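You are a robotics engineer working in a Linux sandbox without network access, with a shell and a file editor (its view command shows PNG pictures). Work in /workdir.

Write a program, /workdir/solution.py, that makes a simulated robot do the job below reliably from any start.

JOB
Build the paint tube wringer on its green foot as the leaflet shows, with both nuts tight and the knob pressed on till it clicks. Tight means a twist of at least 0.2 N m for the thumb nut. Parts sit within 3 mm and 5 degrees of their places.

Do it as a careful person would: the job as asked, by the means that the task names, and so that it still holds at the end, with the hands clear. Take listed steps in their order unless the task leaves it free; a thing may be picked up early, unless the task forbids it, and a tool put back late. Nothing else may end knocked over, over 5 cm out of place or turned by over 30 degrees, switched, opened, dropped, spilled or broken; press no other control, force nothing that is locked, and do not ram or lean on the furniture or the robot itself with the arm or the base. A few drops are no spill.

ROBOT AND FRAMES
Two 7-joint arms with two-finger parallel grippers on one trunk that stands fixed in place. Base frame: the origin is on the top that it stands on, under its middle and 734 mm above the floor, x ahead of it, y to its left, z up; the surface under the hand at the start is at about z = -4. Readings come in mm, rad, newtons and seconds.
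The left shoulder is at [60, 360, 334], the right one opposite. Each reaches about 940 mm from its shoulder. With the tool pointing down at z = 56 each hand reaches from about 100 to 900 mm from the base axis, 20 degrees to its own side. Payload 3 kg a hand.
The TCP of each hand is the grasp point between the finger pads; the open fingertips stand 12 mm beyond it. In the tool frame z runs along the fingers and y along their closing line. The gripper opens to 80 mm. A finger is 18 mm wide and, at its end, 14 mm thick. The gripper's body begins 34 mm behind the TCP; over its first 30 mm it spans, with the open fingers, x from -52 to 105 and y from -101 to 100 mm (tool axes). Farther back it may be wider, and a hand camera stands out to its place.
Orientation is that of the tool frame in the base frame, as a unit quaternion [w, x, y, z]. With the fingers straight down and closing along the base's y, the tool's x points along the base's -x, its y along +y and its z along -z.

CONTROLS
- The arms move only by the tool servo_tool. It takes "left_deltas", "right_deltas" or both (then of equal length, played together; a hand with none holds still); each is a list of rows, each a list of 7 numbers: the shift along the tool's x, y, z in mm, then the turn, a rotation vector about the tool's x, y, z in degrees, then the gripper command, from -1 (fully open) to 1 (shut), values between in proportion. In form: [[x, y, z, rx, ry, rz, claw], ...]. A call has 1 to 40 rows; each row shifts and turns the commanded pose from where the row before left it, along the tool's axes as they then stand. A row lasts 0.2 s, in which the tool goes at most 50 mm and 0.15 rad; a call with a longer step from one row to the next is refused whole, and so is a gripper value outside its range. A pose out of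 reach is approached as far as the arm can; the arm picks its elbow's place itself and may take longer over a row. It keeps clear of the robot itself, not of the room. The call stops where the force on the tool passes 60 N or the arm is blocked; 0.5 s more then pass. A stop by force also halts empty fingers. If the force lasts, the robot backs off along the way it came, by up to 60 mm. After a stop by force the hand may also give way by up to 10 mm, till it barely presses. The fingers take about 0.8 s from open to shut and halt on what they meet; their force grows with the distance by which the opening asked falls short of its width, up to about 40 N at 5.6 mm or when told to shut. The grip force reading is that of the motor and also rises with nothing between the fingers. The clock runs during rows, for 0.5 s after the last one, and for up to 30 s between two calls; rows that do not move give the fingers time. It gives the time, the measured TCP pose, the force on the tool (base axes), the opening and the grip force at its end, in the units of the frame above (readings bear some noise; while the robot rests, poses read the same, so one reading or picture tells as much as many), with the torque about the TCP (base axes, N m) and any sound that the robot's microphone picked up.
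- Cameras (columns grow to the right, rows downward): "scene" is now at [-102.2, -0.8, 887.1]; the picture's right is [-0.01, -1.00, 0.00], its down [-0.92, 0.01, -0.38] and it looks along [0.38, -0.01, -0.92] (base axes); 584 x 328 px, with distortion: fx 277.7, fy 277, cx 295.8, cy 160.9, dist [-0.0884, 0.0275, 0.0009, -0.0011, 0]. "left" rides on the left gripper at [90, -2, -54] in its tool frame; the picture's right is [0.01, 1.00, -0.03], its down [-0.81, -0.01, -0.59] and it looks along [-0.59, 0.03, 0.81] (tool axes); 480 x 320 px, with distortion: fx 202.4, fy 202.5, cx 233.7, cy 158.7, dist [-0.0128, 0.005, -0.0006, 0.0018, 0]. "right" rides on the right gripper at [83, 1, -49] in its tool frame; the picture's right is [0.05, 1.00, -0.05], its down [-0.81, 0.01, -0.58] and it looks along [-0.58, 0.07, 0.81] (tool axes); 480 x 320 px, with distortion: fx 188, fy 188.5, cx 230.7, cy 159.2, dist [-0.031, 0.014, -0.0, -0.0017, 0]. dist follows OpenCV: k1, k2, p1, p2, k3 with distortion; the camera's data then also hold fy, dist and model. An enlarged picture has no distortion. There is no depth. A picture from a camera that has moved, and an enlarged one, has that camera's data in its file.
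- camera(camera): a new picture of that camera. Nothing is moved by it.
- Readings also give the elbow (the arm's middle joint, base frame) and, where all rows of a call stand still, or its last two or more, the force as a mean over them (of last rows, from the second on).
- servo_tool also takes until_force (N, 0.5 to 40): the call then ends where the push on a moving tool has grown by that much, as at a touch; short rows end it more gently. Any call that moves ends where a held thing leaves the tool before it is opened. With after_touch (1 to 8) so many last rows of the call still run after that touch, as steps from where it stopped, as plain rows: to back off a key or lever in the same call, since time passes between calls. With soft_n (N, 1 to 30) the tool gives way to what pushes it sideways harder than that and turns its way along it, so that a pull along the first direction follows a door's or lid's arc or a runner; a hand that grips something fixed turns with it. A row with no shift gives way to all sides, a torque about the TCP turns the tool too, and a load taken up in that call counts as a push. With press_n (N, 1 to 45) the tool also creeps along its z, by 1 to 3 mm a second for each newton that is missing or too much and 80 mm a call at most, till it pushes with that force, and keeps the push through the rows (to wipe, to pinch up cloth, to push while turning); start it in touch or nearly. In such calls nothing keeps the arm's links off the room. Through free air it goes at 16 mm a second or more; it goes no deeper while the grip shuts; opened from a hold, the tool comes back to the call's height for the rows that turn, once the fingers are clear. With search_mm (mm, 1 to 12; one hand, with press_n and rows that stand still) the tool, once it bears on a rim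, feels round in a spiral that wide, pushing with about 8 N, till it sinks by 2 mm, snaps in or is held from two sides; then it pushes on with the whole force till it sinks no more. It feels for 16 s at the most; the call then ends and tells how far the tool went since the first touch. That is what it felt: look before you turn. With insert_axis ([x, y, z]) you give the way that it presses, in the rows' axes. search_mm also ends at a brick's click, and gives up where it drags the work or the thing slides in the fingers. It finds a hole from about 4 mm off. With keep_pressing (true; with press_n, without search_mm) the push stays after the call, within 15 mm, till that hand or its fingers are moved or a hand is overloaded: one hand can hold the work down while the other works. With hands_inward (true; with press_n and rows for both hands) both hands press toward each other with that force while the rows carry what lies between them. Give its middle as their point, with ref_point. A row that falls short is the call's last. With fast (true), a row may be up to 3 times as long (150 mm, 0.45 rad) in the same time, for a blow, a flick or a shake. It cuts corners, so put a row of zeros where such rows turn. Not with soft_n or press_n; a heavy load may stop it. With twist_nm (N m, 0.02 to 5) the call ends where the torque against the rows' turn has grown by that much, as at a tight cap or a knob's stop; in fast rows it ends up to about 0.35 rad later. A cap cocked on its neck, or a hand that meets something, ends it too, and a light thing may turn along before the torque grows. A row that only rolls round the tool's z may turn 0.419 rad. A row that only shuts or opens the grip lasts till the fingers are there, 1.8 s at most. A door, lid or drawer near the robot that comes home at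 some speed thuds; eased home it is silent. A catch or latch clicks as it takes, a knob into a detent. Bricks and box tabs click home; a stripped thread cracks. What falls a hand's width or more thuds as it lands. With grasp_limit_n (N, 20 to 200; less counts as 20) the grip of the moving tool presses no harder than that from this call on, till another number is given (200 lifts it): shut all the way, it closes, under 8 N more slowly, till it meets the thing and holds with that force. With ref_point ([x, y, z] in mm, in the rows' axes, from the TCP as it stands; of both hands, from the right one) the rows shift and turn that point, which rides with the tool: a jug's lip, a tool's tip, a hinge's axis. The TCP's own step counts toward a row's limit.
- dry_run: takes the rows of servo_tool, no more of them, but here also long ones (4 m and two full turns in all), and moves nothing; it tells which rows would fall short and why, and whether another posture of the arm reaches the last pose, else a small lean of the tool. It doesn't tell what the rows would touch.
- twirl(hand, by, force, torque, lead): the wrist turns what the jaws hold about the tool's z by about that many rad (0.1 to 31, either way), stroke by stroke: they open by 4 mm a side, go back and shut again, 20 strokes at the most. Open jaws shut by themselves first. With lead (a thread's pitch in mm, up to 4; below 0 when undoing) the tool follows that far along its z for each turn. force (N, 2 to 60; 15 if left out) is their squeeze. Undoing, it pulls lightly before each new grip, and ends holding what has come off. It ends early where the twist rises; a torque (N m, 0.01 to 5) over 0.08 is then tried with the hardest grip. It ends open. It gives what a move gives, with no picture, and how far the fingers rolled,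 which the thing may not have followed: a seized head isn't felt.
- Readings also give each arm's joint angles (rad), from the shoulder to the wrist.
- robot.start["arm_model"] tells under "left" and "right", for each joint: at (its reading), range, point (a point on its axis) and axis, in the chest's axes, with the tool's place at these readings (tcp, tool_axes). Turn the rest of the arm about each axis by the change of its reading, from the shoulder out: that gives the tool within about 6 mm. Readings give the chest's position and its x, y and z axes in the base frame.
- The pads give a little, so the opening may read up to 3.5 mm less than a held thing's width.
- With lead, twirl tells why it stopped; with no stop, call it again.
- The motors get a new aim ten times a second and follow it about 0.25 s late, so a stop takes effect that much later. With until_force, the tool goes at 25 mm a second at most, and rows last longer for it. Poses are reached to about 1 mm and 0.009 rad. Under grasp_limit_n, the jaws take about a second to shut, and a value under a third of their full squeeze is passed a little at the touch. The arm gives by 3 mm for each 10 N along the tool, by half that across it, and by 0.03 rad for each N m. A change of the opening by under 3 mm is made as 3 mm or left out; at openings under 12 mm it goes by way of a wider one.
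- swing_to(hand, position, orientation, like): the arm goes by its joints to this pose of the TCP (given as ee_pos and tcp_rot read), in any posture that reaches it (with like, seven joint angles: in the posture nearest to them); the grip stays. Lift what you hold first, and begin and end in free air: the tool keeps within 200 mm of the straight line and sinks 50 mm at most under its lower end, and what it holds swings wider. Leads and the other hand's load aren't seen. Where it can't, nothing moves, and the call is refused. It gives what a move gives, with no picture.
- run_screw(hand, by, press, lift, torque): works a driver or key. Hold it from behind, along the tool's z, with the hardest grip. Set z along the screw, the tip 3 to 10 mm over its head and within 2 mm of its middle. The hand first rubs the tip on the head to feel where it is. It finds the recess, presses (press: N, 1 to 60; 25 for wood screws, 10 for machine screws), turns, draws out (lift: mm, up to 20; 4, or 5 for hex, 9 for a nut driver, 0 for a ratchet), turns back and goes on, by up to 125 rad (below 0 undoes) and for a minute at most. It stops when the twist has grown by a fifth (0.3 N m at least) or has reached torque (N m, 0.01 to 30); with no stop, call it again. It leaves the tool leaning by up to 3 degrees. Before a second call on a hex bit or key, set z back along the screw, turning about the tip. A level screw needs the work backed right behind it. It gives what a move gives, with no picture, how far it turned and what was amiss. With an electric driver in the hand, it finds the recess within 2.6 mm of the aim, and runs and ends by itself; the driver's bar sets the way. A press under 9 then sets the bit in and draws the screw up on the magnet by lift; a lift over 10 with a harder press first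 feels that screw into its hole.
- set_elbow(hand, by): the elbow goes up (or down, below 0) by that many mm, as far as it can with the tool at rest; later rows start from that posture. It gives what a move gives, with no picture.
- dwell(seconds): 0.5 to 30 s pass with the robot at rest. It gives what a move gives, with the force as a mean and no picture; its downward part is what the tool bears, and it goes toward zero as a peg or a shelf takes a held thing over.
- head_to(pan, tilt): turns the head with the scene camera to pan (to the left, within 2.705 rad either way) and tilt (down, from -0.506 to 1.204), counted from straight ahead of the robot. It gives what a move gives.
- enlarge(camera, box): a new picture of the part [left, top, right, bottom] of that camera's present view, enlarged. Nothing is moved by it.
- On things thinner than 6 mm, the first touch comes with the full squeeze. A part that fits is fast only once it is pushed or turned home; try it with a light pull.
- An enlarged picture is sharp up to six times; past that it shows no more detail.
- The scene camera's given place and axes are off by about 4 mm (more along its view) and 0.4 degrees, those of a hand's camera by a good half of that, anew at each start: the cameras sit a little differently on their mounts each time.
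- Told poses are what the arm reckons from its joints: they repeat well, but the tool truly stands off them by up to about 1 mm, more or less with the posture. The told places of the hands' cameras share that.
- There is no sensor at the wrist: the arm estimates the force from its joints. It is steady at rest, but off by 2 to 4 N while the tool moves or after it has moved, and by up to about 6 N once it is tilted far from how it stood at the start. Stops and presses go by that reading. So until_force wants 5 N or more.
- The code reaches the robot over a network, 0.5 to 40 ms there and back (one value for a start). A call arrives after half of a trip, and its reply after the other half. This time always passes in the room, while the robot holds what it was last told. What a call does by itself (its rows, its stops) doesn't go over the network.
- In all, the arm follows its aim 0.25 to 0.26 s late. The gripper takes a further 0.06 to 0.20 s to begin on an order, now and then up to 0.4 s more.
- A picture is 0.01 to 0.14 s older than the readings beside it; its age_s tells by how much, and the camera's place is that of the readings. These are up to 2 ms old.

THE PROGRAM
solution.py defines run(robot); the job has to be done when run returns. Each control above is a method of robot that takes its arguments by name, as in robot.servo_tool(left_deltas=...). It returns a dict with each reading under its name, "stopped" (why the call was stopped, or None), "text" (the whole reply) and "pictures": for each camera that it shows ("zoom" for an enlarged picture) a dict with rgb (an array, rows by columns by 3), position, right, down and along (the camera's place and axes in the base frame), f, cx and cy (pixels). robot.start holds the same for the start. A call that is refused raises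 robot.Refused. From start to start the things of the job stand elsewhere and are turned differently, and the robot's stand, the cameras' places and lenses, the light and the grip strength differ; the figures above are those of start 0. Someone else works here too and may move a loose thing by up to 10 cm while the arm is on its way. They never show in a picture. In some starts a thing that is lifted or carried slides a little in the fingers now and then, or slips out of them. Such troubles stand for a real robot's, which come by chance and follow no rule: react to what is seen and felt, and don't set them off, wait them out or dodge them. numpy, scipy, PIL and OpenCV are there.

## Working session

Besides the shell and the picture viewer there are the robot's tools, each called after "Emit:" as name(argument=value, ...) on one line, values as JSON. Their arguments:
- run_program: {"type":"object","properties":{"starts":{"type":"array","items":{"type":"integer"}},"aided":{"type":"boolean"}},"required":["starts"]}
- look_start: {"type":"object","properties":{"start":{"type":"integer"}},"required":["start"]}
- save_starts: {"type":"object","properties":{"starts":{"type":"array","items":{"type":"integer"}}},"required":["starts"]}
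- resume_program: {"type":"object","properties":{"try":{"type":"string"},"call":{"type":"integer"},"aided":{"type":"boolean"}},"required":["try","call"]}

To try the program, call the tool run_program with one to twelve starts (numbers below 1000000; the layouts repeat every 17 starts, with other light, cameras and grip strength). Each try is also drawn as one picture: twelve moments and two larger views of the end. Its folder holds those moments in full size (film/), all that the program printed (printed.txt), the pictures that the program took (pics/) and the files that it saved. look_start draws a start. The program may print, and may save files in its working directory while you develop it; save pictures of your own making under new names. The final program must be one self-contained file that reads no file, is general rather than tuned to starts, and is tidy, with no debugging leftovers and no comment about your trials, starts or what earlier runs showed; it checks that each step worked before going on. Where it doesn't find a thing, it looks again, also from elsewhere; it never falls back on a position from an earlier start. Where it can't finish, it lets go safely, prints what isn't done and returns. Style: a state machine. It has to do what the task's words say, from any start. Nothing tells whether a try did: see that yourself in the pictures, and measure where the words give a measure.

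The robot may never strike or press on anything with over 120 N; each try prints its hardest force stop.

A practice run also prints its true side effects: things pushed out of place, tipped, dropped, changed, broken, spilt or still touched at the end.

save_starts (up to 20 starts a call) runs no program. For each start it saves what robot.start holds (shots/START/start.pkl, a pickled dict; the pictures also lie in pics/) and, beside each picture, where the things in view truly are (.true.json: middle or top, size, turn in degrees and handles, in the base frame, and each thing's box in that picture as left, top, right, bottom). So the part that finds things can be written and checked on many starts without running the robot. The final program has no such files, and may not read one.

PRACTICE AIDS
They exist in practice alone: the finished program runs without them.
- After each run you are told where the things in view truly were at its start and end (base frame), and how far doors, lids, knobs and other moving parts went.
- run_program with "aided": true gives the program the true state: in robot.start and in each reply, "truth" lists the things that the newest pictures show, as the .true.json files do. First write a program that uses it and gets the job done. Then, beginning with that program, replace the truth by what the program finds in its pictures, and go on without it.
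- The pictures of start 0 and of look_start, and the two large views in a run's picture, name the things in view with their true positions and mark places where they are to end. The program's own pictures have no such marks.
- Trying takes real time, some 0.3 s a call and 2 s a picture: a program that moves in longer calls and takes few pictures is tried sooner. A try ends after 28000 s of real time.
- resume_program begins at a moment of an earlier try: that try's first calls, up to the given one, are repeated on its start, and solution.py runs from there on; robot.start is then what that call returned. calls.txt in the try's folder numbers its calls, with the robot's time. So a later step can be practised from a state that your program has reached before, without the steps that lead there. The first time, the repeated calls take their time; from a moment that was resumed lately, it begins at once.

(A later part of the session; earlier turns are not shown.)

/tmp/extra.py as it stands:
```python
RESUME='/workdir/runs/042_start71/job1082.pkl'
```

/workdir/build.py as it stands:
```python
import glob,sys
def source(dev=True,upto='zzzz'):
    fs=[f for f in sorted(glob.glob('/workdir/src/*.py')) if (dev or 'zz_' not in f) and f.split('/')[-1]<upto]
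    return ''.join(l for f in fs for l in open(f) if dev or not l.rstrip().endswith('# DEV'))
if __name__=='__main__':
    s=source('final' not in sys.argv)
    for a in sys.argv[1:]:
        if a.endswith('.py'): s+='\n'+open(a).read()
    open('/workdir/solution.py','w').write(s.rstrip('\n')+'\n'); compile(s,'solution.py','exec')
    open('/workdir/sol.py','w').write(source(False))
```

```bash
cd /workdir; diff -r src_044 src | head -250; cat rs.sh; cat lg.sh
```

```text
diff -r src_044/g_room.py src/g_room.py
104a105,107
>     def is_on_post(self, thing):
>         return gaps(thing.skin(thing.pose, 3), self.foot.solids()[1:]) < -1.5
> 
diff -r src_044/h_sight.py src/h_sight.py
85,88c85,86
<     def has_its_colour(self, thing):
<         """Whether the thing's colour shows where it is taken to be. If its edges fit well, a little will do."""
<         if thing.kind.colour not in self.masks:
<             return True
---
>     def share_of(self, colour, thing):
>         """How much of the thing's place in the picture has that colour."""
91,92c89,98
<         share = self.masks[thing.kind.colour][rows, columns] @ unknown.astype(float) / max(unknown.sum(), 1)
<         return share > (0.15 if thing.support > GOOD_SUPPORT else 0.4)
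---
>         return self.masks[colour][rows, columns] @ unknown.astype(float) / max(unknown.sum(), 1)
> 
>     def has_its_colour(self, thing):
>         """Whether the thing's colour shows where it is taken to be. If its edges fit well, a little will do.
> 
>         The steel roller has only to differ from the drive roller, which has much the same edges.
>         """
>         if thing.kind is TOP_ROLLER:
>             return self.share_of(DRIVE_ROLLER.colour, thing) < 0.25
>         return self.share_of(thing.kind.colour, thing) > (0.15 if thing.support > GOOD_SUPPORT else 0.4)
209a216
>                 best.way = Z if room.is_on_post(best) else None
diff -r src_044/i_plan.py src/i_plan.py
9a10
> FARTHEST_LOOK = 320  # of a hand's camera
56c57
<     """The ways to take the thing as it lies. A thin one may be taken askew, for the jaws turn it straight."""
---
>     """The ways to take the thing as it lies. A thin, free one may be taken askew, for the jaws turn it straight."""
79c80
<         skews = np.array([0, 20, -20, 40, -40]) * DEG if across < 8 else [0]
---
>         skews = np.array([0, 20, -20, 40, -40]) * DEG if across < 8 and thing.way is None else [0]
258c259
<         """Reaches that point the camera at the target from that far and that many degrees off the vertical."""
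---
>         """Reaches that point the camera at the target from at least that far, that many degrees off the vertical."""
262,267c263,271
<             camera = shift(*target) @ turn(yaw * DEG * Z) @ turn((slant - 180) * DEG * X) @ shift(z=-away)
<             pose = camera @ inverse(self.hand.mount)
<             posture, cost = self.posture(pose, pull=0.1)
<             if (posture is not None and min(self.tool_gap([pose], width) for width in (self.hand.width, WIDE_OPEN)) > 20
<                     and in_sight(camera[:3, 3], target[None], fixed, margin)[0]):
<                 found.append(Reach(pose, pose, posture, cost + slants.index(slant)))
---
>             line = shift(*target) @ turn(yaw * DEG * Z) @ turn((slant - 180) * DEG * X)
>             for back in range(away, FARTHEST_LOOK + 1, 50):
>                 camera = line @ shift(z=-back)
>                 pose = camera @ inverse(self.hand.mount)
>                 posture, cost = self.posture(pose, pull=0.1)
>                 if (posture is not None and in_sight(camera[:3, 3], target[None], fixed, margin)[0]
>                         and min(self.tool_gap([pose], width) for width in (self.hand.width, WIDE_OPEN)) > 20):
>                     found.append(Reach(pose, pose, posture, cost + slants.index(slant) + (back - away) / 30))
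>                     break
diff -r src_044/k_job.py src/k_job.py
152,155c152,159
<         kind = room.open_seats()[0].kind
<         if not room.loose(kind):
<             room.decoys = []
<             raise Hitch(f"no {kind.name} is to be found", weight=7)
---
>         return self.choose if room.next_things() else self.search_afresh
> 
>     def search_afresh(self):
>         """Searches again with all loose parts forgotten, as the wanted one may have been taken for another."""
>         room = self.room
>         room.things, room.decoys = [thing for thing in room.things if thing.seat], []
>         if self.search() != self.choose:
>             raise Hitch(f"no {room.open_seats()[0].kind.name} is to be found", weight=12)
#!/bin/bash
# rs.sh run count : prepares a resume
echo "RESUME='/workdir/runs/$1/job$(printf %04d $2).pkl'" > /tmp/extra.py; [ -n "$3" ] && cat $3 >> /tmp/extra.py; python3 build.py /tmp/extra.py
echo call $(( $2 - $(awk -v n="[$2" '$1==n{exit} /REFUSED/{c++} END{print c+0}' runs/$1/log.txt) ))
#!/bin/bash
# lg.sh run from to [width] ; scan_ lines under 0.5 are hidden
awk -v a=$2 -v b=$3 '/^\[[0-9]+ /{n=substr($1,2)+0; p=(n>=a&&n<=b)} p' runs/$1/log.txt | grep -v "scan_.* sup 0\.[0-4]" | sed 's/: the force on the tool changed by as much.*/ touch/' | cut -c1-${4:-170}
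```

Emit:
resume_program(try="047_start218", call=450)

```text
start 218: the program ran to its end; ended at 750 s after 0 calls; force stops 1, the hardest at 91 N; side effects: none; picture: runs/049_start218/film.png
truly, at the start (base frame, mm): brass saddle middle [129.0, 167.0, 9.0], turned -120.0 degrees; brass saddle middle [216.0, 4.0, 9.0], turned -92.0 degrees; spacer block middle [198.0, 429.0, 9.0], turned 141.0 degrees; spacer block middle [280.0, -263.0, 9.0], turned -132.0 degrees; top block middle [383.0, 220.0, 4.0], turned 37.0 degrees; top block middle [270.0, 45.0, 4.0], turned -87.0 degrees; drive roller middle [328.0, -106.0, 15.0], turned 166.0 degrees; top roller middle [387.0, -107.0, 15.0], turned -14.0 degrees; bridge plate middle [330.0, 468.0, 16.0], turned 78.0 degrees; thumb nut middle [125.0, -152.0, 1.0], turned 44.0 degrees; thumb nut middle [132.0, -90.0, 1.0], turned 157.0 degrees; winding knob middle [306.0, 366.0, 23.0], turned -178.0 degrees; leaflet middle [525.0, 208.0, 126.0], turned -90.0 degrees; roller board middle [359.0, -100.0, -1.0], turned -104.0 degrees
truly, at the end (base frame, mm): brass saddle middle [131.0, 148.0, 1.0], turned -110.0 degrees; brass saddle middle [270.0, 112.0, 22.0], turned -89.0 degrees; spacer block middle [280.0, -263.0, 9.0], turned -132.0 degrees; top block middle [383.0, 220.0, 4.0], turned 37.0 degrees; top block middle [270.0, 45.0, 4.0], turned -87.0 degrees; drive roller middle [328.0, -106.0, 15.0], turned 166.0 degrees; top roller middle [387.0, -107.0, 15.0], turned -14.0 degrees; bridge plate middle [330.0, 468.0, 16.0], turned 78.0 degrees; thumb nut middle [125.0, -152.0, 1.0], turned 44.0 degrees; thumb nut middle [132.0, -90.0, 1.0], turned 157.0 degrees; winding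 knob middle [306.0, 366.0, 23.0], turned -178.0 degrees; roller board middle [359.0, -100.0, -1.0], turned -104.0 degrees; leaflet middle [525.0, 208.0, 126.0], turned -90.0 degrees
```

```bash
cd /workdir; cat src/k_job.py
```

```text
# ---------------------------------------------------------------------------------------- the job

MOST_HITCHES = 24       # for one part
EASY = 8.0              # a plan that costs less than this needs no detour
MOST_SHIFTS = 6         # of parts to free spots, for one part
ROLLER_CLEAR = 17.0     # a block this far over its place is clear of the roller under it
DITHER = (0.0, 0.0, 1.3, -1.3)      # sideways, for each try at a seat with the same grip


class Hitch(Exception):
    """A step did not work out. By its weight it counts toward giving up."""

    def __init__(self, text, weight=1.0):
        super().__init__(text)
        self.weight = weight


class Job:
    """The state machine. Each state is a method that returns the next one; a hitch leads to `recover`."""

    def __init__(self, robot):
        self.robot = robot
        self.room = Room([Hand(robot, name) for name in HANDS])
        self.head = None
        self.hand = self.room.hands[0]
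        self.plan = self.thing = None
        self.seat = None            # where the thing is to go; None while it is only being put aside
        self.onward = None          # plans the way there
        self.reach = None           # the straight approach at hand
        self.target = None          # the thing's pose at the end of it
        self.grip = None            # the thing's pose in the tool frame, while it is held
        self.first_view = None      # of the thing, from the start of the approach
        self.is_fast = False        # the nut's twist has been felt, or the knob's click heard
        self.roller_shifted = False
        self.way_back = None        # where the tool is in the open again, while it is close to things
        self.last_seen = None       # where a missing thing was
        self.failed = None          # the state in which the latest hitch came
        self.hitches = self.misses = self.shifts = 0

    def run(self, state):
        while state:
            trace(self, state)  # DEV
            try:
                state = state()
            except (Hitch, self.robot.Refused) as hitch:
                print(f"Hitch: {hitch}.")
                self.hitches += getattr(hitch, "weight", 1.0)
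                self.failed = self.failed if state == self.recover else state
                state = self.recover if self.hitches <= MOST_HITCHES else self.give_up

    # ---- states that find the kit

    def prepare(self):
        self.robot.head_to(pan=0.0, tilt=1.0)
        self.head = Camera(self.robot, "scene", self.robot.camera(camera="scene")["pictures"]["scene"])
        for hand in self.room.hands:
            hand.move(nudged(hand.aim, max(400 - hand.pose[2, 3], 0) * Z - 80 * X), 200)
            self.park(hand)
            hand.rest()
            hand.handicap = 0.0 if hand.calibrate() else 6.0
            print('   handicap', hand.handicap, ps(hand.camera.error))  # DEV
        return self.seek_foot

    def seek_foot(self):
        room = self.room
        for swivel in (PARKED[0], -1.6):
            for hand in room.hands:
                hand.parked = np.array([swivel, *PARKED[1:]])
                self.park(hand)
            room.foot = find_foot(room, self.head.look, Overview(room, self.head.look()))
            if room.foot:
                break
        else:
            raise Hitch("the green foot is not to be seen")
        for hand in room.hands:
            in_the_way = hand.side * room.foot.place[1] > 190
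            hand.parked = np.array([-1.6, *PARKED[1:]]) if in_the_way else PARKED
            self.park(hand)
        room.backdrop = find_backdrop(room, self.head.look)
        return self.measure_foot

    def measure_foot(self):
        """Measures the foot from several sides. Where the lines of sight meet tells the kit's scale."""
        room, foot = self.room, self.room.foot
        eyes, poses = [], []
        seeds = [nudged(foot.pose, up * Z, angle * DEG * Z) for up in (-8, -4, 0, 4, 8) for angle in (-2, 0, 2)]
        for hand in self.vantages(foot.place + 40 * Z, 220):
            view = hand.look(foot.corners(), 12)
            score, pose = match(foot, view, [seeds], 20, doubts(8, 1.5))
            note('foot', Thing(FOOT, pose, foot.scale), [view], old=foot.pose)  # DEV
            if score > LEAST_SUPPORT:
                eyes.append(view.eye)
                poses.append(pose)
            if len(eyes) == 3:
                break
        if len(eyes) < 2 or np.ptp(eyes, axis=0).max() < 100:
            raise Hitch("the foot could not be measured")
        rays = np.array(poses)[:, :3, 3] - eyes
        spread = rays - rays.mean(0)
        growth = -np.sum(eyes * spread) / np.sum(spread ** 2)
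        yaw = np.mean([turn_between(foot.pose, pose)[2] for pose in poses])
        print('   scale %.3f' % (foot.scale * growth), *(eyes + growth * rays))  # DEV
        room.scale, place = foot.scale * growth, (eyes + growth * rays).mean(0)
        room.foot = Thing(FOOT, nudged(foot.pose, place - foot.place, yaw * Z), room.scale)
        room.table = room.foot.bottom(room.foot.pose)
        return self.true_up_head

    def true_up_head(self):
        """Finds the head camera's error from where it sees the foot."""
        head, foot = self.head, self.room.foot
        self.park_both()
        view = head.look(foot.corners(), 25)
        view = view.behind(self.room.blockers(view.eye, foot))
        score, pose = match(foot, view, [[foot.pose]], 20, doubts((5, 5, 0), 0))
        note('head', Thing(FOOT, pose, foot.scale), [view], self.room.table, foot.pose)  # DEV
        if score > LEAST_SUPPORT:
            head.error = inverse(head.told) @ foot.pose @ inverse(pose) @ head.told @ head.error
        return self.survey

    def survey(self):
        """Looks for the parts from the head."""
        room = self.room
        self.park_both()
        room.clutter = []
        for ahead, left in itertools.product((130, -130), (260, -260)):
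            middle = room.foot.place + (ahead, left, 0)
            overview = Overview(room, self.head.look([middle - (150, 340, 0), middle + (150, 340, 0)]))
            overview.keep_within(room.foot.place, PARTS_WITHIN)
            overview.leave_out(room.decoys)
            scan(room, self.head.look, overview)
            room.clutter += overview.clutter()
        return self.search if room.missing() else self.choose

    def search(self):
        """Looks for the missing parts with the hands, first where the head can't see."""
        room, eye = self.room, self.head.told[:3, 3]
        grid = room.grid(PARTS_WITHIN, 40)
        grid = grid[gaps(grid[:, None] + 15 * Z, room.stand + room.backdrop) > -10]
        odds = np.where(in_sight(eye, grid, room.blockers(eye), 15), 0.1, 1.0)
        odds /= 1 + (np.linalg.norm(grid - room.foot.place, axis=1) / 450) ** 8
        if self.last_seen is not None:
            odds += 9 * (np.linalg.norm(grid[:, :2] - self.last_seen[:2], axis=1) < 150)
        while room.missing() and odds.any():
            near = np.linalg.norm(grid[:, None] - grid, axis=2) < 150
            best = np.argmax(near @ odds * (odds > 0))
            if any(self.vantages(grid[best], 300, (20, 36))):
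                view = self.scan_around(grid[best], 280)
                odds[view.behind(room.blockers(view.eye)).shows(grid, 20) & near[best]] = 0
            odds[np.linalg.norm(grid - grid[best], axis=1) < 60] = 0
        return self.choose if room.next_things() else self.search_afresh

    def search_afresh(self):
        """Searches again with all loose parts forgotten, as the wanted one may have been taken for another."""
        room = self.room
        room.things, room.decoys = [thing for thing in room.things if thing.seat], []
        if self.search() != self.choose:
            raise Hitch(f"no {room.open_seats()[0].kind.name} is to be found", weight=12)
        return self.choose

    # ---- states that fetch a part

    def choose(self):
        """Plans the next part's way to its seat. Parts that are or will be hard to get at go to a free spot first."""
        room = self.room
        if not room.open_seats():
            return self.finish
        seat = room.open_seats()[0]
        things = room.next_things()
        if not things:
            return self.survey
        for thing in [] if room.strays() else room.loose():
            if not thing.may_wait and distance(thing.pose, room.foot.pose) < 200:
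                thing.may_wait = True
                later, its_seat = room.at_turn_of(thing)
                direct = self.plan_mounting(later, [thing], its_seat, EASY)
                if self.adopt_detour(later, [thing], its_seat, direct):
                    return self.approach
        direct = self.plan_mounting(room, things, seat) if things[0].kind is seat.kind else None
        if self.adopt_detour(room, things, seat, direct):
            return self.approach
        if direct:
            self.adopt(direct, seat, self.mounting(seat))
            return self.approach
        if self.adopt_detour(room, self.in_the_way_of(things[0]), seat, None):
            return self.approach
        return self.drag if self.failed == self.reconsider else self.reconsider

    def reconsider(self):
        """Takes a close look at parts that seem out of every hand's reach."""
        things = self.room.next_things()
        for hand in self.room.hands:
            hand.barred = []
        for thing in things:
            if thing in self.room.things and any(self.vantages(thing.place, 200)):
                self.look_round(thing)
        raise Hitch(f"no hand can get at the {things[0].kind.name}", weight=2)

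    def drag(self):
        """Slides a part that can't be grasped into the open, with the shut fingers pressing on it."""
        room = self.room
        self.thing = thing = room.next_things()[0]
        step = Planner(room, self.hand, thing).slide_out()
        if step is None:
            raise Hitch(f"the {thing.kind.name} is shut in")
        hand, reach = self.bring_best_hand(thing, Planner.dragging, step)
        hand.set_jaws(0)
        self.way_back = reach.start
        self.move(nudged(reach.pose, 8 * unit(reach.way_out)), 50)
        hand.move(nudged(reach.pose, -8 * unit(reach.way_out)), 10, until_force=5)
        hand.move(nudged(hand.aim, step), 30, press_n=8)
        thing.pose = nudged(thing.pose, (hand.pose - reach.pose)[:3, 3] * (1, 1, 0))
        hand.aim, self.way_back = hand.pose, nudged(hand.pose, reach.way_out)
        self.back_out()
        hand.set_jaws(WIDE_OPEN)
        self.failed, thing.failed_grasps, thing.way = None, [], None
        self.look_round(thing)
        return self.choose

    def approach(self):
        plan, hand = self.plan, self.plan.hand
        self.take_turn(hand)
        self.thing.failed_grasps.append((hand, plan.reach.pose))
        self.go_to(plan.reach)
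        hand.set_jaws(plan.grasp.opening)
        return self.inspect

    def inspect(self):
        """Measures the thing and its neighbours from close by, as any of them may have been moved."""
        hand, thing = self.hand, self.thing
        self.first_view = self.look_round(thing)
        if not self.first_view:
            raise Hitch(f"the {thing.kind.name} is not where it was")
        reach = Planner(self.room, hand, thing).picking(self.plan.grasp)
        if not reach or distance(reach.start, hand.pose) > 40 or angle_between(reach.start, hand.pose) > 20 * DEG:
            if not self.hitches:
                thing.failed_grasps.pop()
            raise Hitch(f"the {thing.kind.name} needs another grasp")
        self.reach, self.way_back = reach, hand.aim
        return self.grasp

    def grasp(self):
        hand, thing, grasp = self.hand, self.thing, self.plan.grasp
        if distance(self.reach.start, hand.pose) > 6:
            self.move(self.reach.start, 70)
        self.move(nudged(self.reach.pose, 24 * unit(self.reach.way_out)), 70)
        view = self.look_at(thing, 6)
        old = thing.pose  # DEV
        seeds = nearer_and_farther(thing.pose, self.first_view)
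        _, thing.pose = best_fit(thing.shape, seeds, [self.first_view, view], doubts(3, (1, 1, 3)), reach=2.0)
        note('near', thing, [view], old=old)  # DEV
        if support(thing.shape, thing.pose, [view], slack=0.5) < 0.35:
            raise Hitch(f"the {thing.kind.name} has moved")
        pose = thing.pose @ inverse(grasp.before)
        if not hand.move(pose, 25, until_force=10):
            if distance(hand.pose, pose) > max(thing.kind.overhang, 2.0):
                raise Hitch(f"the fingers did not come round the {thing.kind.name}")
            self.move(nudged(hand.pose, 1.2 * Z), 25)
        hand.set_jaws(0)
        if not -3.5 < hand.width - grasp.width < 2.5:
            hand.set_jaws(grasp.opening)
            raise Hitch(f"the jaws missed the {thing.kind.name}")
        self.grip, self.misses = inverse(hand.pose) @ pose @ grasp.after, 0
        self.is_fast = self.roller_shifted = False
        self.way_back = nudged(hand.aim, self.reach.way_out)
        if thing.way is None:
            self.move(nudged(hand.aim, 5 * Z), 25)
        thing.way = None
        self.back_out()
        return self.carry

    def carry(self):
        self.measure_grip()
        self.reach = self.onward(Planner(self.room, self.hand, self.thing), self.grip, self.plan.grasp.width)
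        if not self.reach or (self.seat and self.misses >= len(DITHER)):
            self.seat, self.onward = None, self.setting_down(self.thing)
            self.hand.handicap += self.misses / 2
            raise Hitch(f"the {self.thing.kind.name} has to be taken anew")
        self.target = self.reach.pose @ self.grip
        self.go_to(self.reach)
        return self.align if self.seat else self.set_down

    def set_down(self):
        hand, thing = self.hand, self.thing
        self.measure_grip()
        self.way_back = hand.aim
        height = thing.bottom(thing.pose) - self.room.table
        self.move(nudged(hand.aim, (18 - height) * Z), 70)
        hand.move(nudged(hand.aim, -18.5 * Z), 15, until_force=6)
        self.release()
        self.back_out()
        self.shifts += 1
        thing.failed_grasps = []
        if not relocate(self.room, thing, hand.look):
            self.lose(thing)
        return self.choose

    # ---- states that fit a part

    def align(self):
        """Lines the thing up with its seat, both seen by the same camera from the same place."""
        room, hand, seat = self.room, self.hand, self.seat
        hand.rest()
        self.measure_grip()
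        dither = DITHER[self.misses] * unit(np.cross(hand.pose[:3, 1], room.way(seat)))
        self.target = self.thing.turned_like(self.foot_error() @ nudged(self.target, dither), self.thing.pose)
        end = self.target @ inverse(self.grip)
        if Planner(room, hand, self.thing).tool_gap([end], hand.width) < -2:
            self.miss("has slid in the fingers")
        self.way_back = nudged(end, self.reach.way_out)
< truncated lines 312-407 >
...core > LEAST_SUPPORT and thing.is_near(pose, 2.8, 4.5):
                if self.is_fast or thing.kind not in (NUT, KNOB):
                    return self.accept
                break
        thing.support, thing.pose = best_of(sightings)
        return self.reject

    def accept(self):
        self.thing.seat, self.failed = self.seat, None
        self.hitches = self.shifts = 0
        for hand in self.room.hands:
            hand.barred = []
        return self.choose

    def reject(self):
        """The thing counts as loose again, or as missing."""
        self.thing.way, self.thing.failed_grasps = self.room.way(self.seat), []
        if self.thing.support < LEAST_SUPPORT:
            self.lose(self.thing)
        raise Hitch(f"the {self.seat.name} is not fast in its place")

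    # ---- states that end the job or deal with a hitch

    def recover(self):
        """Draws the hand back into the open and tells where to take the job up again."""
        self.back_out()
        self.hand.rest()
        if self.failed == self.measure_foot:
            return self.seek_foot
        if self.failed in (self.prepare, self.seek_foot, self.true_up_head, self.tighten, self.check):
            return self.failed
        if self.failed == self.reject and self.thing in self.room.loose(NUT):
            return self.tighten
        if self.failed == self.reject and self.roller_under_thing() and not self.roller_shifted:
            return self.shift_roller
        if self.grip is None:
            return self.choose
        if self.jaws_hold():
            return self.carry
        self.grip = None
        self.hand.set_jaws(self.plan.grasp.width)
        if self.failed in (self.lower, self.start_nut, self.press_knob):
            return self.check
        self.lose(self.thing)
        return self.survey

    def finish(self):
        self.park_both()
        print("The wringer is built.")

    def give_up(self):
        for step in (self.back_out, self.put_aside, self.put_straight_down, self.park_both):
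            with contextlib.suppress(Hitch, self.robot.Refused):
                step()
        print("Not done:", ", ".join(seat.name for seat in self.room.open_seats()) or "parking the arms")

    # ---- planning steps

    def mounting(self, seat):
        return functools.partial(Planner.mounting, seat=seat)

    def setting_down(self, thing):
        spots = free_spots(self.room, thing, self.head.told[:3, 3])
        return functools.partial(Planner.setting_down, spots=spots[:3 + int(self.hitches / 2)])

    def least_gap(self):
        """How close to things a planned hand may come; closer once the easier ways have failed."""
        return 1.5 if self.hitches < 3 else 0.4

    def plan_mounting(self, room, things, seat, enough=0.0):
        return best_plan(room, things, self.mounting(seat), self.least_gap(), enough)

    def adopt_detour(self, room, things, seat, direct):
        """Adopts a plan to put one of the things on a free spot, if that is clearly easier than the direct plan."""
        if (direct and direct.cost < EASY) or self.shifts >= MOST_SHIFTS:
            return False
        for thing in things:
            onward = self.setting_down(thing)
            first = best_plan(self.room, [thing], onward, self.least_gap())
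            if first and direct:
                after, moved = room.with_moved(thing, first.onward.pose @ first.grasp.after)
                second = self.plan_mounting(after, [moved], seat, first.cost)
                if not second or max(first.cost, second.cost) + 5 > direct.cost:
                    continue
            if first:
                self.adopt(first, None, onward)
                return True
        return False

    def in_the_way_of(self, thing):
        """The thing's neighbours, the nearest first, if it could be picked without them."""
        near = [other for other in self.room.loose() if 0 < distance(other.pose, thing.pose) < 130]
        bare = copy.copy(self.room)
        bare.things = [other for other in bare.things if other not in near]
        if near and best_plan(bare, [thing], self.setting_down(thing), self.least_gap(), math.inf):
            return sorted(near, key=lambda other: distance(other.pose, thing.pose))
        return []

    def adopt(self, plan, seat, onward):
        self.plan, self.thing, self.seat, self.onward = plan, plan.thing, seat, onward

    # ---- seeing steps

    def vantages(self, place, *how):
        """Takes each hand in turn to different sides from which to look at the place, the easiest first."""
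        found = [(hand, reach) for hand in self.room.hands for reach in Planner(self.room, hand).lookouts(place, *how)]
        done, failures = [], 0
        for hand, reach in sorted(found, key=lambda pair: pair[0].burden + pair[1].cost):
            side = unit((reach.pose @ hand.mount)[:2, 3] - place[:2])
            if failures < 4 and all(side @ other < 0.3 for by, other in done if by is hand):
                self.take_turn(hand)
                try:
                    self.go_to(reach)
                except Hitch:
                    failures += 1
                    continue
                hand.set_jaws(WIDE_OPEN)
                done.append((hand, side))
                yield hand

    def look_at(self, thing, margin, points=None):
        view = self.hand.look(thing.corners() if points is None else points, margin)
        return view.behind(self.room.blockers(view.eye, thing))

    def sees(self, thing):
        camera = self.hand.camera
        eye = camera.told[:3, 3]
        return all(map(camera.covers, thing.corners())) and in_sight(
            eye, thing.corners(), self.room.blockers(eye, thing) + self.hand.in_view()).mean() > 0.7

    def look_round(self, thing):
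        """Brings the scene near the thing up to date; gives the view of the thing, or None if it is gone."""
        room, views = self.room, {}
        for other in room.loose():
            if other is thing or (distance(other.pose, thing.pose) < 110 + other.radius and self.sees(other)):
                views[other] = relocate(room, other, self.hand.look)
                if not views[other]:
                    self.lose(other)
                    room.decoys += other.solids() if other.support < GOOD_SUPPORT else []
        self.scan_around(thing.place, 170)
        return views[thing] if thing in room.things else None

    def scan_around(self, place, radius):
        overview = Overview(self.room, self.hand.look())
        overview.leave_out(self.hand.in_view())
        overview.keep_within(place, radius)
        scan(self.room, self.hand.look, overview)
        return overview.view

    def lose(self, thing):
        self.room.things.remove(thing)
        self.last_seen = thing.place

    def jaws_hold(self):
        return self.hand.width > 0.4 * self.plan.grasp.width

    def feel_hold(self):
        if not self.jaws_hold():
            raise Hitch(f"the {self.thing.kind.name} slipped out of the fingers", weight=0.5)

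    def measure_grip(self):
        """Sees how the thing sits in the fingers. If that can't be made out, the grip is taken to be as it was."""
        hand, thing = self.hand, self.thing
        thing.pose = hand.pose @ self.grip
        self.feel_hold()
        view = self.look_at(thing, 12)
        score, pose = locate_held(thing, hand.pose, view)
        note('held', Thing(thing.kind, pose, thing.scale), [view], hand.width - self.plan.grasp.width, thing.pose)  # DEV
        if score > 0.8 * LEAST_SUPPORT:
            thing.pose, self.grip = pose, inverse(hand.pose) @ pose

    def see_seated(self, span):
        """The best sighting of the thing in its seat, or up to that far out of it, or the wrong way round."""
        thing, way, error = self.thing, self.room.way(self.seat), self.foot_error()
        view = self.look_at(thing, 15, np.vstack([thing.corners(), thing.corners() + span * way]))
        seated, doubt = error @ self.room.goal(self.seat), doubts(0.4 + 2 * np.abs(way), 1)
        seeds = [nudged(seated, out * way) @ turn(flip * X) for out in np.arange(0, span, 2) for flip in (0, math.pi)]
        seeds = slide(thing.shape, seeds, view, 1, normal=view.pose[:3, 2], count=5)
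        score, pose = best_fit(thing.shape, seeds, [view], doubt, reach=2.0)
        score, pose = best_of([best_fit(thing.shape, [seated], [view], doubt, reach=2.0), (score - 0.08, pose)])
        note('check', Thing(thing.kind, pose, thing.scale), [view], old=seated)  # DEV
        return score, inverse(error) @ pose

    def foot_error(self):
        """The shift and turn by which this hand, from where it is, sees the seat's mouth off its known place."""
        room, foot = self.room, self.room.foot
        mouth = nudged(room.goal(self.seat), self.seat.travel * room.scale * room.way(self.seat))
        views = [self.look_at(foot, 5), self.look_at(foot, 35, [room.goal(self.seat)[:3, 3], mouth[:3, 3]])]
        score, seen = best_fit(foot.shape, [foot.pose], views, doubts(1.0, 0.2), 2.0)
        if score < FAIR_SUPPORT:
            seeds = [nudged(foot.pose, step) for step in itertools.product((-2, 2), repeat=3)]
            other_score, other = best_fit(foot.shape, seeds, views, doubts(1.0, 0.2), 2.0)
            score, seen = best_of([(score, seen), (other_score - 0.2, other)])
        note('foot', Thing(FOOT, seen, foot.scale), views, score, foot.pose)  # DEV
        if score < LEAST_SUPPORT:
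            return np.eye(4)
        step = apply(seen @ inverse(foot.pose), mouth[:3, 3]) - mouth[:3, 3]
        return nudged(mouth, step, turn_between(foot.pose, seen) * Z) @ inverse(mouth)

    def roller_under_thing(self):
        """The roller on whose end the thing rests, on the posts and short of its seat, or None."""
        room, goal = self.room, self.room.goal(self.seat)
        if self.seat.may_slide and self.thing in room.things and self.thing.is_near(nudged(goal, 9 * Z), 7, 10):
            rollers = [thing for thing in room.things if thing.seat and thing.kind.is_round]
            return max(rollers, key=lambda roller: roller.place[2], default=None)
        return None

    def outward(self):
        return unit((self.room.goal(self.seat)[:3, 3] - self.room.foot.place) * (1, 1, 0))

    def short_of_target(self):
        return ((self.hand.pose @ self.grip)[:3, 3] - self.target[:3, 3]) @ self.room.way(self.seat)

    # ---- moving steps

    def move(self, pose, speed, **options):
        if not self.hand.move(pose, speed, **options):
            raise Hitch("the hand was stopped on its way")

    def miss(self, how):
        self.misses += 1
        raise Hitch(f"the {self.seat.name} {how}")

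    def advance(self, short, speed, force):
        """Moves the held thing till it is that far short of its target, or meets that force."""
        step = (short - self.short_of_target()) * self.room.way(self.seat)
        self.hand.move(nudged(self.hand.aim, step), speed, until_force=force)
        print('   advanced', round(self.short_of_target(), 1), self.hand.force)  # DEV

    def work_down(self, short):
        """Advances the held thing, with a second try if it catches; tells whether it came that far."""
        self.advance(short - 0.7, 15, 12)
        if self.short_of_target() > short + 3 and self.jaws_hold():
            if self.seat.may_slide or self.short_of_target() > 26:
                self.straighten()
            else:
                self.hand.feel_in(-Z, 7)
            self.advance(short - 0.7, 15, 12)
        return self.short_of_target() < short + 3

    def straighten(self):
        """Eases the held thing back a little and brings it in line with its target again."""
        way = self.room.way(self.seat)
        self.hand.move(nudged(self.hand.aim, 5 * way), 25)
        self.measure_grip()
        self.hand.move(nudged(self.target, self.short_of_target() * way) @ inverse(self.grip), 10, until_force=12)

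    def release(self):
        self.thing.pose, self.grip = self.hand.pose @ self.grip, None
        self.hand.set_jaws(self.plan.grasp.width + JAW_PLAY)
        self.way_back = nudged(self.hand.aim, self.reach.way_out)

    def back_out(self):
        pose, self.way_back = self.way_back, None
        if pose is not None and not self.hand.move(pose, 70):
            self.move(pose, 40)

    def put_aside(self):
        if self.grip is not None:
            self.seat, self.onward = None, self.setting_down(self.thing)
            self.carry()
            self.set_down()

    def put_straight_down(self):
        hand, start = self.hand, self.hand.aim
        if self.grip is not None and self.jaws_hold():
            height = self.thing.bottom(hand.pose @ self.grip) - self.room.table
            hand.move(nudged(start, -height * Z), 25, until_force=8)
            hand.set_jaws(hand.width + JAW_PLAY)
            hand.move(start, 50)
        self.grip = None

    def bring_best_hand(self, thing, find_reach, *details):
        """Takes the hand that has the easiest reach to the thing to the start of it; gives both."""
        ways = [(hand, find_reach(Planner(self.room, hand, thing), *details)) for hand in self.room.hands]
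        ways = [(hand, reach) for hand, reach in ways if reach]
        if not ways:
            raise Hitch(f"no hand has room over the {thing.kind.name}", weight=2)
        hand, reach = min(ways, key=lambda way: way[1].cost + way[0].burden + 2 * (way[0] is not self.hand))
        self.take_turn(hand)
        self.go_to(reach)
        return hand, reach

    def go_to(self, reach):
        hand = self.hand
        if distance(hand.pose, reach.start) < 15 and angle_between(hand.pose, reach.start) < 10 * DEG:
            self.move(reach.start, 70)
        else:
            self.travel(hand, reach.posture, reach.start)

    def take_turn(self, hand):
        """Makes this the working hand, with the other one out of its way."""
        self.park(self.room.other(hand))
        self.hand = hand

    def park(self, hand):
        if np.abs(hand.posture - hand.parked).max() > 0.2:
            self.travel(hand, hand.parked)

    def park_both(self):
        self.park(self.hand)
        self.park(self.room.other(self.hand))

    def travel(self, hand, posture, pose=None):
        grip = self.grip if hand is self.hand else None
        route = Planner(self.room, hand, None if grip is None else self.thing).route(posture, grip)
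        if route is None:
            hand.barred += [] if pose is None else [posture]
            raise Hitch("there is no free way for the arm")
        for stop in route:
            arrived = hand.swing(stop, pose if stop is route[-1] else None)
            if grip is not None:
                self.thing.pose = hand.pose @ grip
                self.feel_hold()
            if not arrived:
                hand.barred += [] if pose is None and stop is route[-1] else [stop]
                raise Hitch("the arm did not go the planned way")


def run(robot):
    job = Job(robot)
    job.run(job.prepare)
```

```bash
cd /workdir; sed -n 385,452p runs/047_start218/calls.txt | cut -c1-150; cat runs/047_start218/printed.txt | head -20
```

```text
385 661.3 s swing_to
386 662.6 s swing_to
387 663.9 s swing_to
388 665.9 s swing_to
389 668.0 s swing_to
390 669.1 s swing_to
391 671.0 s servo_tool
392 671.0 s enlarge
393 678.7 s swing_to
394 680.7 s swing_to
395 682.6 s swing_to
396 683.8 s swing_to
397 686.6 s swing_to
398 689.5 s swing_to
399 690.8 s servo_tool
400 690.8 s enlarge
401 691.1 s enlarge
402 691.5 s enlarge
403 691.8 s enlarge
404 693.6 s servo_tool
405 693.6 s enlarge
406 695.3 s servo_tool
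407 696.8 s servo_tool
408 697.6 s servo_tool
409 699.5 s servo_tool
410 699.6 s enlarge
411 701.0 s swing_to
412 701.9 s swing_to
413 703.0 s dwell
414 703.0 s enlarge
415 703.1 s enlarge
416 703.1 s enlarge
417 704.1 s servo_tool
418 709.3 s servo_tool
419 710.0 s servo_tool
420 710.8 s servo_tool
421 710.8 s enlarge
422 712.2 s servo_tool
423 714.1 s servo_tool
424 714.2 s enlarge
425 714.2 s enlarge
426 714.3 s enlarge
427 716.7 s swing_to
428 718.2 s swing_to
429 719.4 s servo_tool
430 719.4 s enlarge
431 719.8 s enlarge
432 721.1 s dwell
433 725.5 s swing_to
434 729.0 s swing_to
435 732.4 s swing_to
436 733.3 s swing_to
437 734.3 s swing_to
438 736.0 s servo_tool
439 736.0 s enlarge
440 737.9 s enlarge
441 739.8 s servo_tool
442 739.8 s enlarge
443 741.5 s servo_tool
444 743.0 s servo_tool
445 743.8 s servo_tool
446 745.2 s servo_tool
447 746.1 s servo_tool
448 747.1 s dwell
449 748.5 s servo_tool
450 750.4 s swing_to
451 752.4 s swing_to
452 754.5 s swing_to
Hitch: the brass saddle needs another grasp.
Hitch: the brass saddle slipped out of the fingers.
Hitch: the left brass saddle is not fast in its place.
Hitch: the jaws missed the brass saddle.
Hitch: the brass saddle needs another grasp.
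Hitch: no hand can get at the brass saddle.
Hitch: no drive roller is to be found.
Hitch: no drive roller is to be found.
Hitch: no drive roller is to be found.
Hitch: no drive roller is to be found.
Not done: drive roller, right spacer block, left spacer block, top roller, right top block, left top block, bridge plate, right thumb nut, left thumb nut, knob
```

Emit:
resume_program(try="047_start218", call=390)

```text
start 218: the program ran to its end; ended at 669 s after 0 calls; force stops 1, the hardest at 91 N; side effects: none; picture: runs/050_start218/film.png
truly, at the start (base frame, mm): brass saddle middle [129.0, 167.0, 9.0], turned -120.0 degrees; brass saddle middle [216.0, 4.0, 9.0], turned -92.0 degrees; spacer block middle [198.0, 429.0, 9.0], turned 141.0 degrees; spacer block middle [280.0, -263.0, 9.0], turned -132.0 degrees; top block middle [383.0, 220.0, 4.0], turned 37.0 degrees; top block middle [270.0, 45.0, 4.0], turned -87.0 degrees; drive roller middle [328.0, -106.0, 15.0], turned 166.0 degrees; top roller middle [387.0, -107.0, 15.0], turned -14.0 degrees; bridge plate middle [330.0, 468.0, 16.0], turned 78.0 degrees; thumb nut middle [125.0, -152.0, 1.0], turned 44.0 degrees; thumb nut middle [132.0, -90.0, 1.0], turned 157.0 degrees; winding knob middle [306.0, 366.0, 23.0], turned -178.0 degrees; leaflet middle [525.0, 208.0, 126.0], turned -90.0 degrees; roller board middle [359.0, -100.0, -1.0], turned -104.0 degrees
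truly, at the end (base frame, mm): brass saddle middle [129.0, 167.0, 9.0], turned -120.0 degrees; brass saddle middle [216.0, 4.0, 9.0], turned -92.0 degrees; spacer block middle [198.0, 429.0, 9.0], turned 141.0 degrees; spacer block middle [280.0, -263.0, 9.0], turned -132.0 degrees; top block middle [383.0, 220.0, 4.0], turned 37.0 degrees; top block middle [270.0, 45.0, 4.0], turned -87.0 degrees; drive roller middle [328.0, -106.0, 15.0], turned 166.0 degrees; top roller middle [387.0, -107.0, 15.0], turned -14.0 degrees; bridge plate middle [330.0, 468.0, 16.0], turned 78.0 degrees; thumb nut middle [125.0, -152.0, 1.0], turned 44.0 degrees; thumb nut middle [132.0, -90.0, 1.0], turned 157.0 degrees; winding knob middle [306.0, 366.0, 23.0], turned -178.0 degrees; roller board middle [359.0, -100.0, -1.0], turned -104.0 degrees; leaflet middle [525.0, 208.0, 126.0], turned -90.0 degrees
```

```bash
cd /workdir; sed -n 1,392p runs/047_start218/calls.txt | awk '{printf "%s:%s%s ", $1, substr($4,1,3), sprintf("(%.1f)", $2-p); p=$2} END{print ""}' | fold -w 220
```

```text
1:hea(1.2) 2:cam(0.0) 3:ser(1.6) 4:swi(2.3) 5:swi(2.4) 6:dwe(1.0) 7:enl(0.1) 8:enl(0.0) 9:ser(1.5) 10:swi(1.9) 11:dwe(1.1) 12:enl(0.0) 13:enl(0.0) 14:enl(0.2) 15:enl(0.3) 16:enl(2.3) 17:swi(3.4) 18:ser(1.2) 19:enl(0.0) 2
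0:swi(1.9) 21:swi(2.4) 22:swi(1.0) 23:ser(1.1) 24:enl(0.1) 25:swi(1.7) 26:swi(1.8) 27:swi(1.9) 28:swi(2.0) 29:swi(1.7) 30:swi(1.2) 31:ser(1.1) 32:enl(0.1) 33:swi(2.4) 34:swi(1.6) 35:swi(1.7) 36:enl(0.0) 37:enl(0.1) 38:en
l(0.2) 39:enl(0.3) 40:enl(0.4) 41:enl(0.8) 42:enl(0.3) 43:enl(0.2) 44:enl(0.1) 45:enl(0.8) 46:enl(0.3) 47:enl(1.5) 48:enl(1.5) 49:enl(0.4) 50:enl(0.6) 51:enl(0.2) 52:enl(0.1) 53:enl(1.1) 54:enl(1.6) 55:enl(0.1) 56:enl(0.
4) 57:enl(0.4) 58:swi(3.2) 59:ser(1.1) 60:enl(0.1) 61:enl(0.1) 62:enl(0.7) 63:swi(4.2) 64:swi(2.5) 65:swi(1.5) 66:ser(1.2) 67:enl(0.0) 68:swi(2.5) 69:ser(1.2) 70:enl(0.0) 71:swi(2.0) 72:ser(1.2) 73:enl(0.0) 74:swi(3.4) 7
5:swi(1.8) 76:swi(1.9) 77:swi(1.1) 78:ser(1.1) 79:enl(0.0) 80:enl(0.3) 81:enl(1.0) 82:swi(4.7) 83:swi(2.3) 84:swi(1.6) 85:swi(1.6) 86:ser(1.9) 87:enl(0.1) 88:swi(2.9) 89:ser(1.1) 90:enl(0.0) 91:swi(2.4) 92:swi(2.0) 93:sw
i(2.5) 94:swi(2.3) 95:ser(1.2) 96:enl(0.0) 97:enl(0.1) 98:enl(1.4) 99:swi(3.9) 100:ser(1.2) 101:enl(0.0) 102:enl(0.1) 103:swi(3.2) 104:swi(2.2) 105:swi(2.8) 106:ser(1.1) 107:enl(0.1) 108:enl(0.4) 109:swi(4.5) 110:swi(2.0
) 111:swi(0.9) 112:ser(1.1) 113:enl(0.1) 114:swi(2.7) 115:ser(1.1) 116:enl(0.0) 117:enl(0.4) 118:enl(0.7) 119:swi(2.6) 120:swi(1.6) 121:ser(1.2) 122:enl(0.0) 123:swi(2.5) 124:swi(1.5) 125:ser(1.2) 126:enl(0.0) 127:swi(1.
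8) 128:swi(2.0) 129:ser(1.2) 130:enl(0.0) 131:swi(2.7) 132:ser(1.2) 133:enl(0.0) 134:swi(2.2) 135:ser(1.1) 136:enl(0.1) 137:swi(2.2) 138:swi(2.4) 139:swi(2.4) 140:swi(1.8) 141:ser(1.9) 142:enl(0.0) 143:enl(0.2) 144:swi(3
.1) 145:swi(2.4) 146:swi(4.5) 147:swi(1.8) 148:swi(1.9) 149:swi(1.4) 150:ser(1.1) 151:enl(0.1) 152:swi(4.7) 153:swi(2.6) 154:swi(2.6) 155:swi(1.0) 156:swi(2.7) 157:swi(1.9) 158:ser(1.9) 159:enl(0.0) 160:enl(0.1) 161:swi(
4.1) 162:swi(1.9) 163:swi(2.3) 164:ser(1.2) 165:enl(0.0) 166:enl(0.3) 167:enl(1.2) 168:enl(1.0) 169:enl(1.1) 170:swi(3.2) 171:swi(2.4) 172:ser(1.1) 173:enl(0.1) 174:swi(2.9) 175:swi(1.7) 176:swi(1.7) 177:ser(1.2) 178:enl
(0.0) 179:enl(0.4) 180:swi(3.3) 181:swi(1.7) 182:swi(2.9) 183:ser(1.2) 184:enl(0.0) 185:enl(0.1) 186:swi(3.9) 187:swi(2.0) 188:swi(2.7) 189:ser(1.2) 190:enl(0.0) 191:enl(0.3) 192:swi(3.1) 193:ser(1.1) 194:enl(0.0) 195:sw
i(5.4) 196:swi(1.4) 197:swi(2.2) 198:swi(2.2) 199:ser(1.1) 200:enl(0.1) 201:enl(0.3) 202:enl(0.7) 203:enl(0.7) 204:enl(0.6) 205:enl(1.3) 206:swi(3.4) 207:swi(1.8) 208:swi(1.7) 209:ser(1.2) 210:enl(0.0) 211:enl(0.1) 212:e
nl(1.4) 213:swi(3.9) 214:ser(1.2) 215:enl(0.0) 216:enl(0.1) 217:swi(4.2) 218:swi(2.2) 219:swi(2.4) 220:ser(1.2) 221:enl(0.0) 222:swi(2.9) 223:swi(2.0) 224:swi(1.9) 225:ser(1.1) 226:enl(0.0) 227:enl(0.2) 228:swi(4.1) 229:
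swi(2.7) 230:swi(4.6) 231:swi(2.5) 232:swi(2.4) 233:swi(1.5) 234:ser(1.9) 235:enl(0.0) 236:swi(7.0) 237:swi(3.0) 238:swi(2.4) 239:swi(2.7) 240:ser(1.2) 241:enl(0.0) 242:swi(2.7) 243:swi(1.9) 244:ser(1.1) 245:enl(0.1) 246
:swi(2.3) 247:ser(1.2) 248:enl(0.0) 249:swi(2.3) 250:ser(1.2) 251:enl(0.0) 252:swi(2.9) 253:swi(1.8) 254:swi(1.6) 255:swi(1.7) 256:ser(1.1) 257:enl(0.0) 258:enl(0.3) 259:swi(2.5) 260:swi(1.8) 261:swi(3.6) 262:ser(1.1) 26
3:enl(0.1) 264:swi(4.5) 265:swi(2.0) 266:swi(1.9) 267:swi(3.5) 268:swi(1.0) 269:ser(1.1) 270:enl(0.1) 271:enl(0.2) 272:swi(6.5) 273:swi(1.9) 274:swi(2.0) 275:swi(1.7) 276:swi(1.7) 277:swi(1.2) 278:swi(1.3) 279:swi(1.8) 2
80:swi(2.3) 281:ser(1.2) 282:enl(0.0) 283:enl(0.3) 284:enl(1.0) 285:swi(4.4) 286:swi(1.6) 287:swi(1.5) 288:swi(1.4) 289:swi(1.6) 290:swi(2.1) 291:swi(1.7) 292:swi(1.6) 293:ser(1.1) 294:enl(0.1) 295:enl(0.3) 296:enl(0.6) 
297:swi(2.4) 298:swi(1.4) 299:swi(2.2) 300:ser(1.1) 301:enl(0.1) 302:swi(2.6) 303:swi(2.3) 304:swi(2.3) 305:ser(1.1) 306:enl(0.1) 307:enl(0.1) 308:enl(1.3) 309:swi(3.4) 310:swi(1.1) 311:ser(1.1) 312:enl(0.0) 313:enl(0.2)
 314:swi(3.4) 315:swi(1.7) 316:swi(1.5) 317:swi(2.4) 318:ser(1.1) 319:enl(0.1) 320:swi(2.8) 321:swi(1.9) 322:swi(2.5) 323:ser(1.9) 324:enl(0.1) 325:swi(2.3) 326:swi(1.8) 327:swi(2.0) 328:ser(1.1) 329:enl(0.0) 330:enl(0.3
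) 331:swi(4.9) 332:swi(1.1) 333:ser(1.2) 334:enl(0.0) 335:enl(0.3) 336:enl(0.6) 337:enl(0.8) 338:swi(3.2) 339:ser(1.2) 340:enl(0.0) 341:swi(4.0) 342:ser(1.1) 343:enl(0.1) 344:swi(3.5) 345:swi(1.5) 346:swi(1.5) 347:ser(1.
1) 348:enl(0.1) 349:enl(0.3) 350:enl(0.5) 351:swi(2.7) 352:swi(2.0) 353:ser(1.1) 354:enl(0.0) 355:swi(2.1) 356:swi(1.9) 357:swi(2.1) 358:swi(2.1) 359:ser(1.2) 360:enl(0.0) 361:swi(2.4) 362:swi(2.1) 363:swi(3.4) 364:swi(3
.0) 365:swi(1.6) 366:ser(1.2) 367:enl(0.0) 368:swi(2.3) 369:swi(2.9) 370:swi(3.0) 371:swi(30.3) 372:swi(2.1) 373:swi(2.8) 374:swi(2.3) 375:swi(1.8) 376:ser(1.1) 377:enl(0.1) 378:enl(0.3) 379:enl(0.7) 380:swi(32.3) 381:sw
i(1.7) 382:swi(32.1) 383:swi(1.6) 384:swi(2.3) 385:swi(1.4) 386:swi(1.3) 387:swi(1.3) 388:swi(2.0) 389:swi(2.1) 390:swi(1.1) 391:ser(1.9) 392:enl(0.0) 
```

Emit:
resume_program(try="047_start218", call=220)

```text
start 218: the program ran to its end; ended at 304 s after 0 calls; force stops 0; side effects: none; picture: runs/051_start218/film.png
truly, at the start (base frame, mm): brass saddle middle [129.0, 167.0, 9.0], turned -120.0 degrees; brass saddle middle [216.0, 4.0, 9.0], turned -92.0 degrees; spacer block middle [198.0, 429.0, 9.0], turned 141.0 degrees; spacer block middle [280.0, -263.0, 9.0], turned -132.0 degrees; top block middle [383.0, 220.0, 4.0], turned 37.0 degrees; top block middle [270.0, 45.0, 4.0], turned -87.0 degrees; drive roller middle [328.0, -106.0, 15.0], turned 166.0 degrees; top roller middle [387.0, -107.0, 15.0], turned -14.0 degrees; bridge plate middle [330.0, 468.0, 16.0], turned 78.0 degrees; thumb nut middle [125.0, -152.0, 1.0], turned 44.0 degrees; thumb nut middle [132.0, -90.0, 1.0], turned 157.0 degrees; winding knob middle [306.0, 366.0, 23.0], turned -178.0 degrees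; leaflet middle [525.0, 208.0, 126.0], turned -90.0 degrees; roller board middle [359.0, -100.0, -1.0], turned -104.0 degrees
truly, at the end (base frame, mm): brass saddle middle [129.0, 167.0, 9.0], turned -120.0 degrees; brass saddle middle [216.0, 4.0, 9.0], turned -92.0 degrees; spacer block middle [280.0, -263.0, 9.0], turned -132.0 degrees; top block middle [383.0, 220.0, 4.0], turned 37.0 degrees; top block middle [270.0, 45.0, 4.0], turned -87.0 degrees; drive roller middle [328.0, -106.0, 15.0], turned 166.0 degrees; top roller middle [387.0, -107.0, 15.0], turned -14.0 degrees; bridge plate middle [330.0, 468.0, 16.0], turned 78.0 degrees; thumb nut middle [125.0, -152.0, 1.0], turned 44.0 degrees; thumb nut middle [132.0, -90.0, 1.0], turned 157.0 degrees; winding knob middle [306.0, 366.0, 23.0], turned -178.0 degrees; bridge board middle [304.0, 440.0, 2.0], turned -89.0 degrees; leaflet middle [525.0, 208.0, 126.0], turned -90.0 degrees
```

Emit:
resume_program(try="047_start218", call=366)

```text
start 218: the program ran to its end; ended at 540 s after 0 calls; force stops 0; side effects: none; picture: runs/052_start218/film.png
truly, at the start (base frame, mm): brass saddle middle [129.0, 167.0, 9.0], turned -120.0 degrees; brass saddle middle [216.0, 4.0, 9.0], turned -92.0 degrees; spacer block middle [198.0, 429.0, 9.0], turned 141.0 degrees; spacer block middle [280.0, -263.0, 9.0], turned -132.0 degrees; top block middle [383.0, 220.0, 4.0], turned 37.0 degrees; top block middle [270.0, 45.0, 4.0], turned -87.0 degrees; drive roller middle [328.0, -106.0, 15.0], turned 166.0 degrees; top roller middle [387.0, -107.0, 15.0], turned -14.0 degrees; bridge plate middle [330.0, 468.0, 16.0], turned 78.0 degrees; thumb nut middle [125.0, -152.0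, 1.0], turned 44.0 degrees; thumb nut middle [132.0, -90.0, 1.0], turned 157.0 degrees; winding knob middle [306.0, 366.0, 23.0], turned -178.0 degrees; leaflet middle [525.0, 208.0, 126.0], turned -90.0 degrees; roller board middle [359.0, -100.0, -1.0], turned -104.0 degrees
truly, at the end (base frame, mm): brass saddle middle [129.0, 167.0, 9.0], turned -120.0 degrees; brass saddle middle [216.0, 4.0, 9.0], turned -92.0 degrees; spacer block middle [198.0, 429.0, 9.0], turned 141.0 degrees; spacer block middle [280.0, -263.0, 9.0], turned -132.0 degrees; top block middle [383.0, 220.0, 4.0], turned 37.0 degrees; top block middle [270.0, 45.0, 4.0], turned -87.0 degrees; drive roller middle [328.0, -106.0, 15.0], turned 166.0 degrees; top roller middle [387.0, -107.0, 15.0], turned -14.0 degrees; bridge plate middle [330.0, 468.0, 16.0], turned 78.0 degrees; thumb nut middle [125.0, -152.0, 1.0], turned 44.0 degrees; thumb nut middle [132.0, -90.0, 1.0], turned 157.0 degrees; winding knob middle [306.0, 366.0, 23.0], turned -178.0 degrees; roller board middle [359.0, -100.0, -1.0], turned -104.0 degrees; leaflet middle [525.0, 208.0, 126.0], turned -90.0 degrees
```

Emit:
resume_program(try="047_start218", call=376)

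```text
start 218: the program ran to its end; ended at 589 s after 0 calls; force stops 0; side effects: none; picture: runs/053_start218/film.png
truly, at the start (base frame, mm): brass saddle middle [129.0, 167.0, 9.0], turned -120.0 degrees; brass saddle middle [216.0, 4.0, 9.0], turned -92.0 degrees; spacer block middle [198.0, 429.0, 9.0], turned 141.0 degrees; spacer block middle [280.0, -263.0, 9.0], turned -132.0 degrees; top block middle [383.0, 220.0, 4.0], turned 37.0 degrees; top block middle [270.0, 45.0, 4.0], turned -87.0 degrees; drive roller middle [328.0, -106.0, 15.0], turned 166.0 degrees; top roller middle [387.0, -107.0, 15.0], turned -14.0 degrees; bridge plate middle [330.0, 468.0, 16.0], turned 78.0 degrees; thumb nut middle [125.0, -152.0, 1.0], turned 44.0 degrees; thumb nut middle [132.0, -90.0, 1.0], turned 157.0 degrees; winding knob middle [306.0, 366.0, 23.0], turned -178.0 degrees; leaflet middle [525.0, 208.0, 126.0], turned -90.0 degrees; roller board middle [359.0, -100.0, -1.0], turned -104.0 degrees
truly, at the end (base frame, mm): brass saddle middle [129.0, 167.0, 9.0], turned -120.0 degrees; brass saddle middle [216.0, 4.0, 9.0], turned -92.0 degrees; spacer block middle [198.0, 429.0, 9.0], turned 141.0 degrees; spacer block middle [280.0, -263.0, 9.0], turned -132.0 degrees; top block middle [383.0, 220.0, 4.0], turned 37.0 degrees; top block middle [270.0, 45.0, 4.0], turned -87.0 degrees; drive roller middle [328.0, -106.0, 15.0], turned 166.0 degrees; top roller middle [387.0, -107.0, 15.0], turned -14.0 degrees; bridge plate middle [330.0, 468.0, 16.0], turned 78.0 degrees; thumb nut middle [125.0, -152.0, 1.0], turned 44.0 degrees; thumb nut middle [132.0, -90.0, 1.0], turned 157.0 degrees; winding knob middle [306.0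, 366.0, 23.0], turned -178.0 degrees
```

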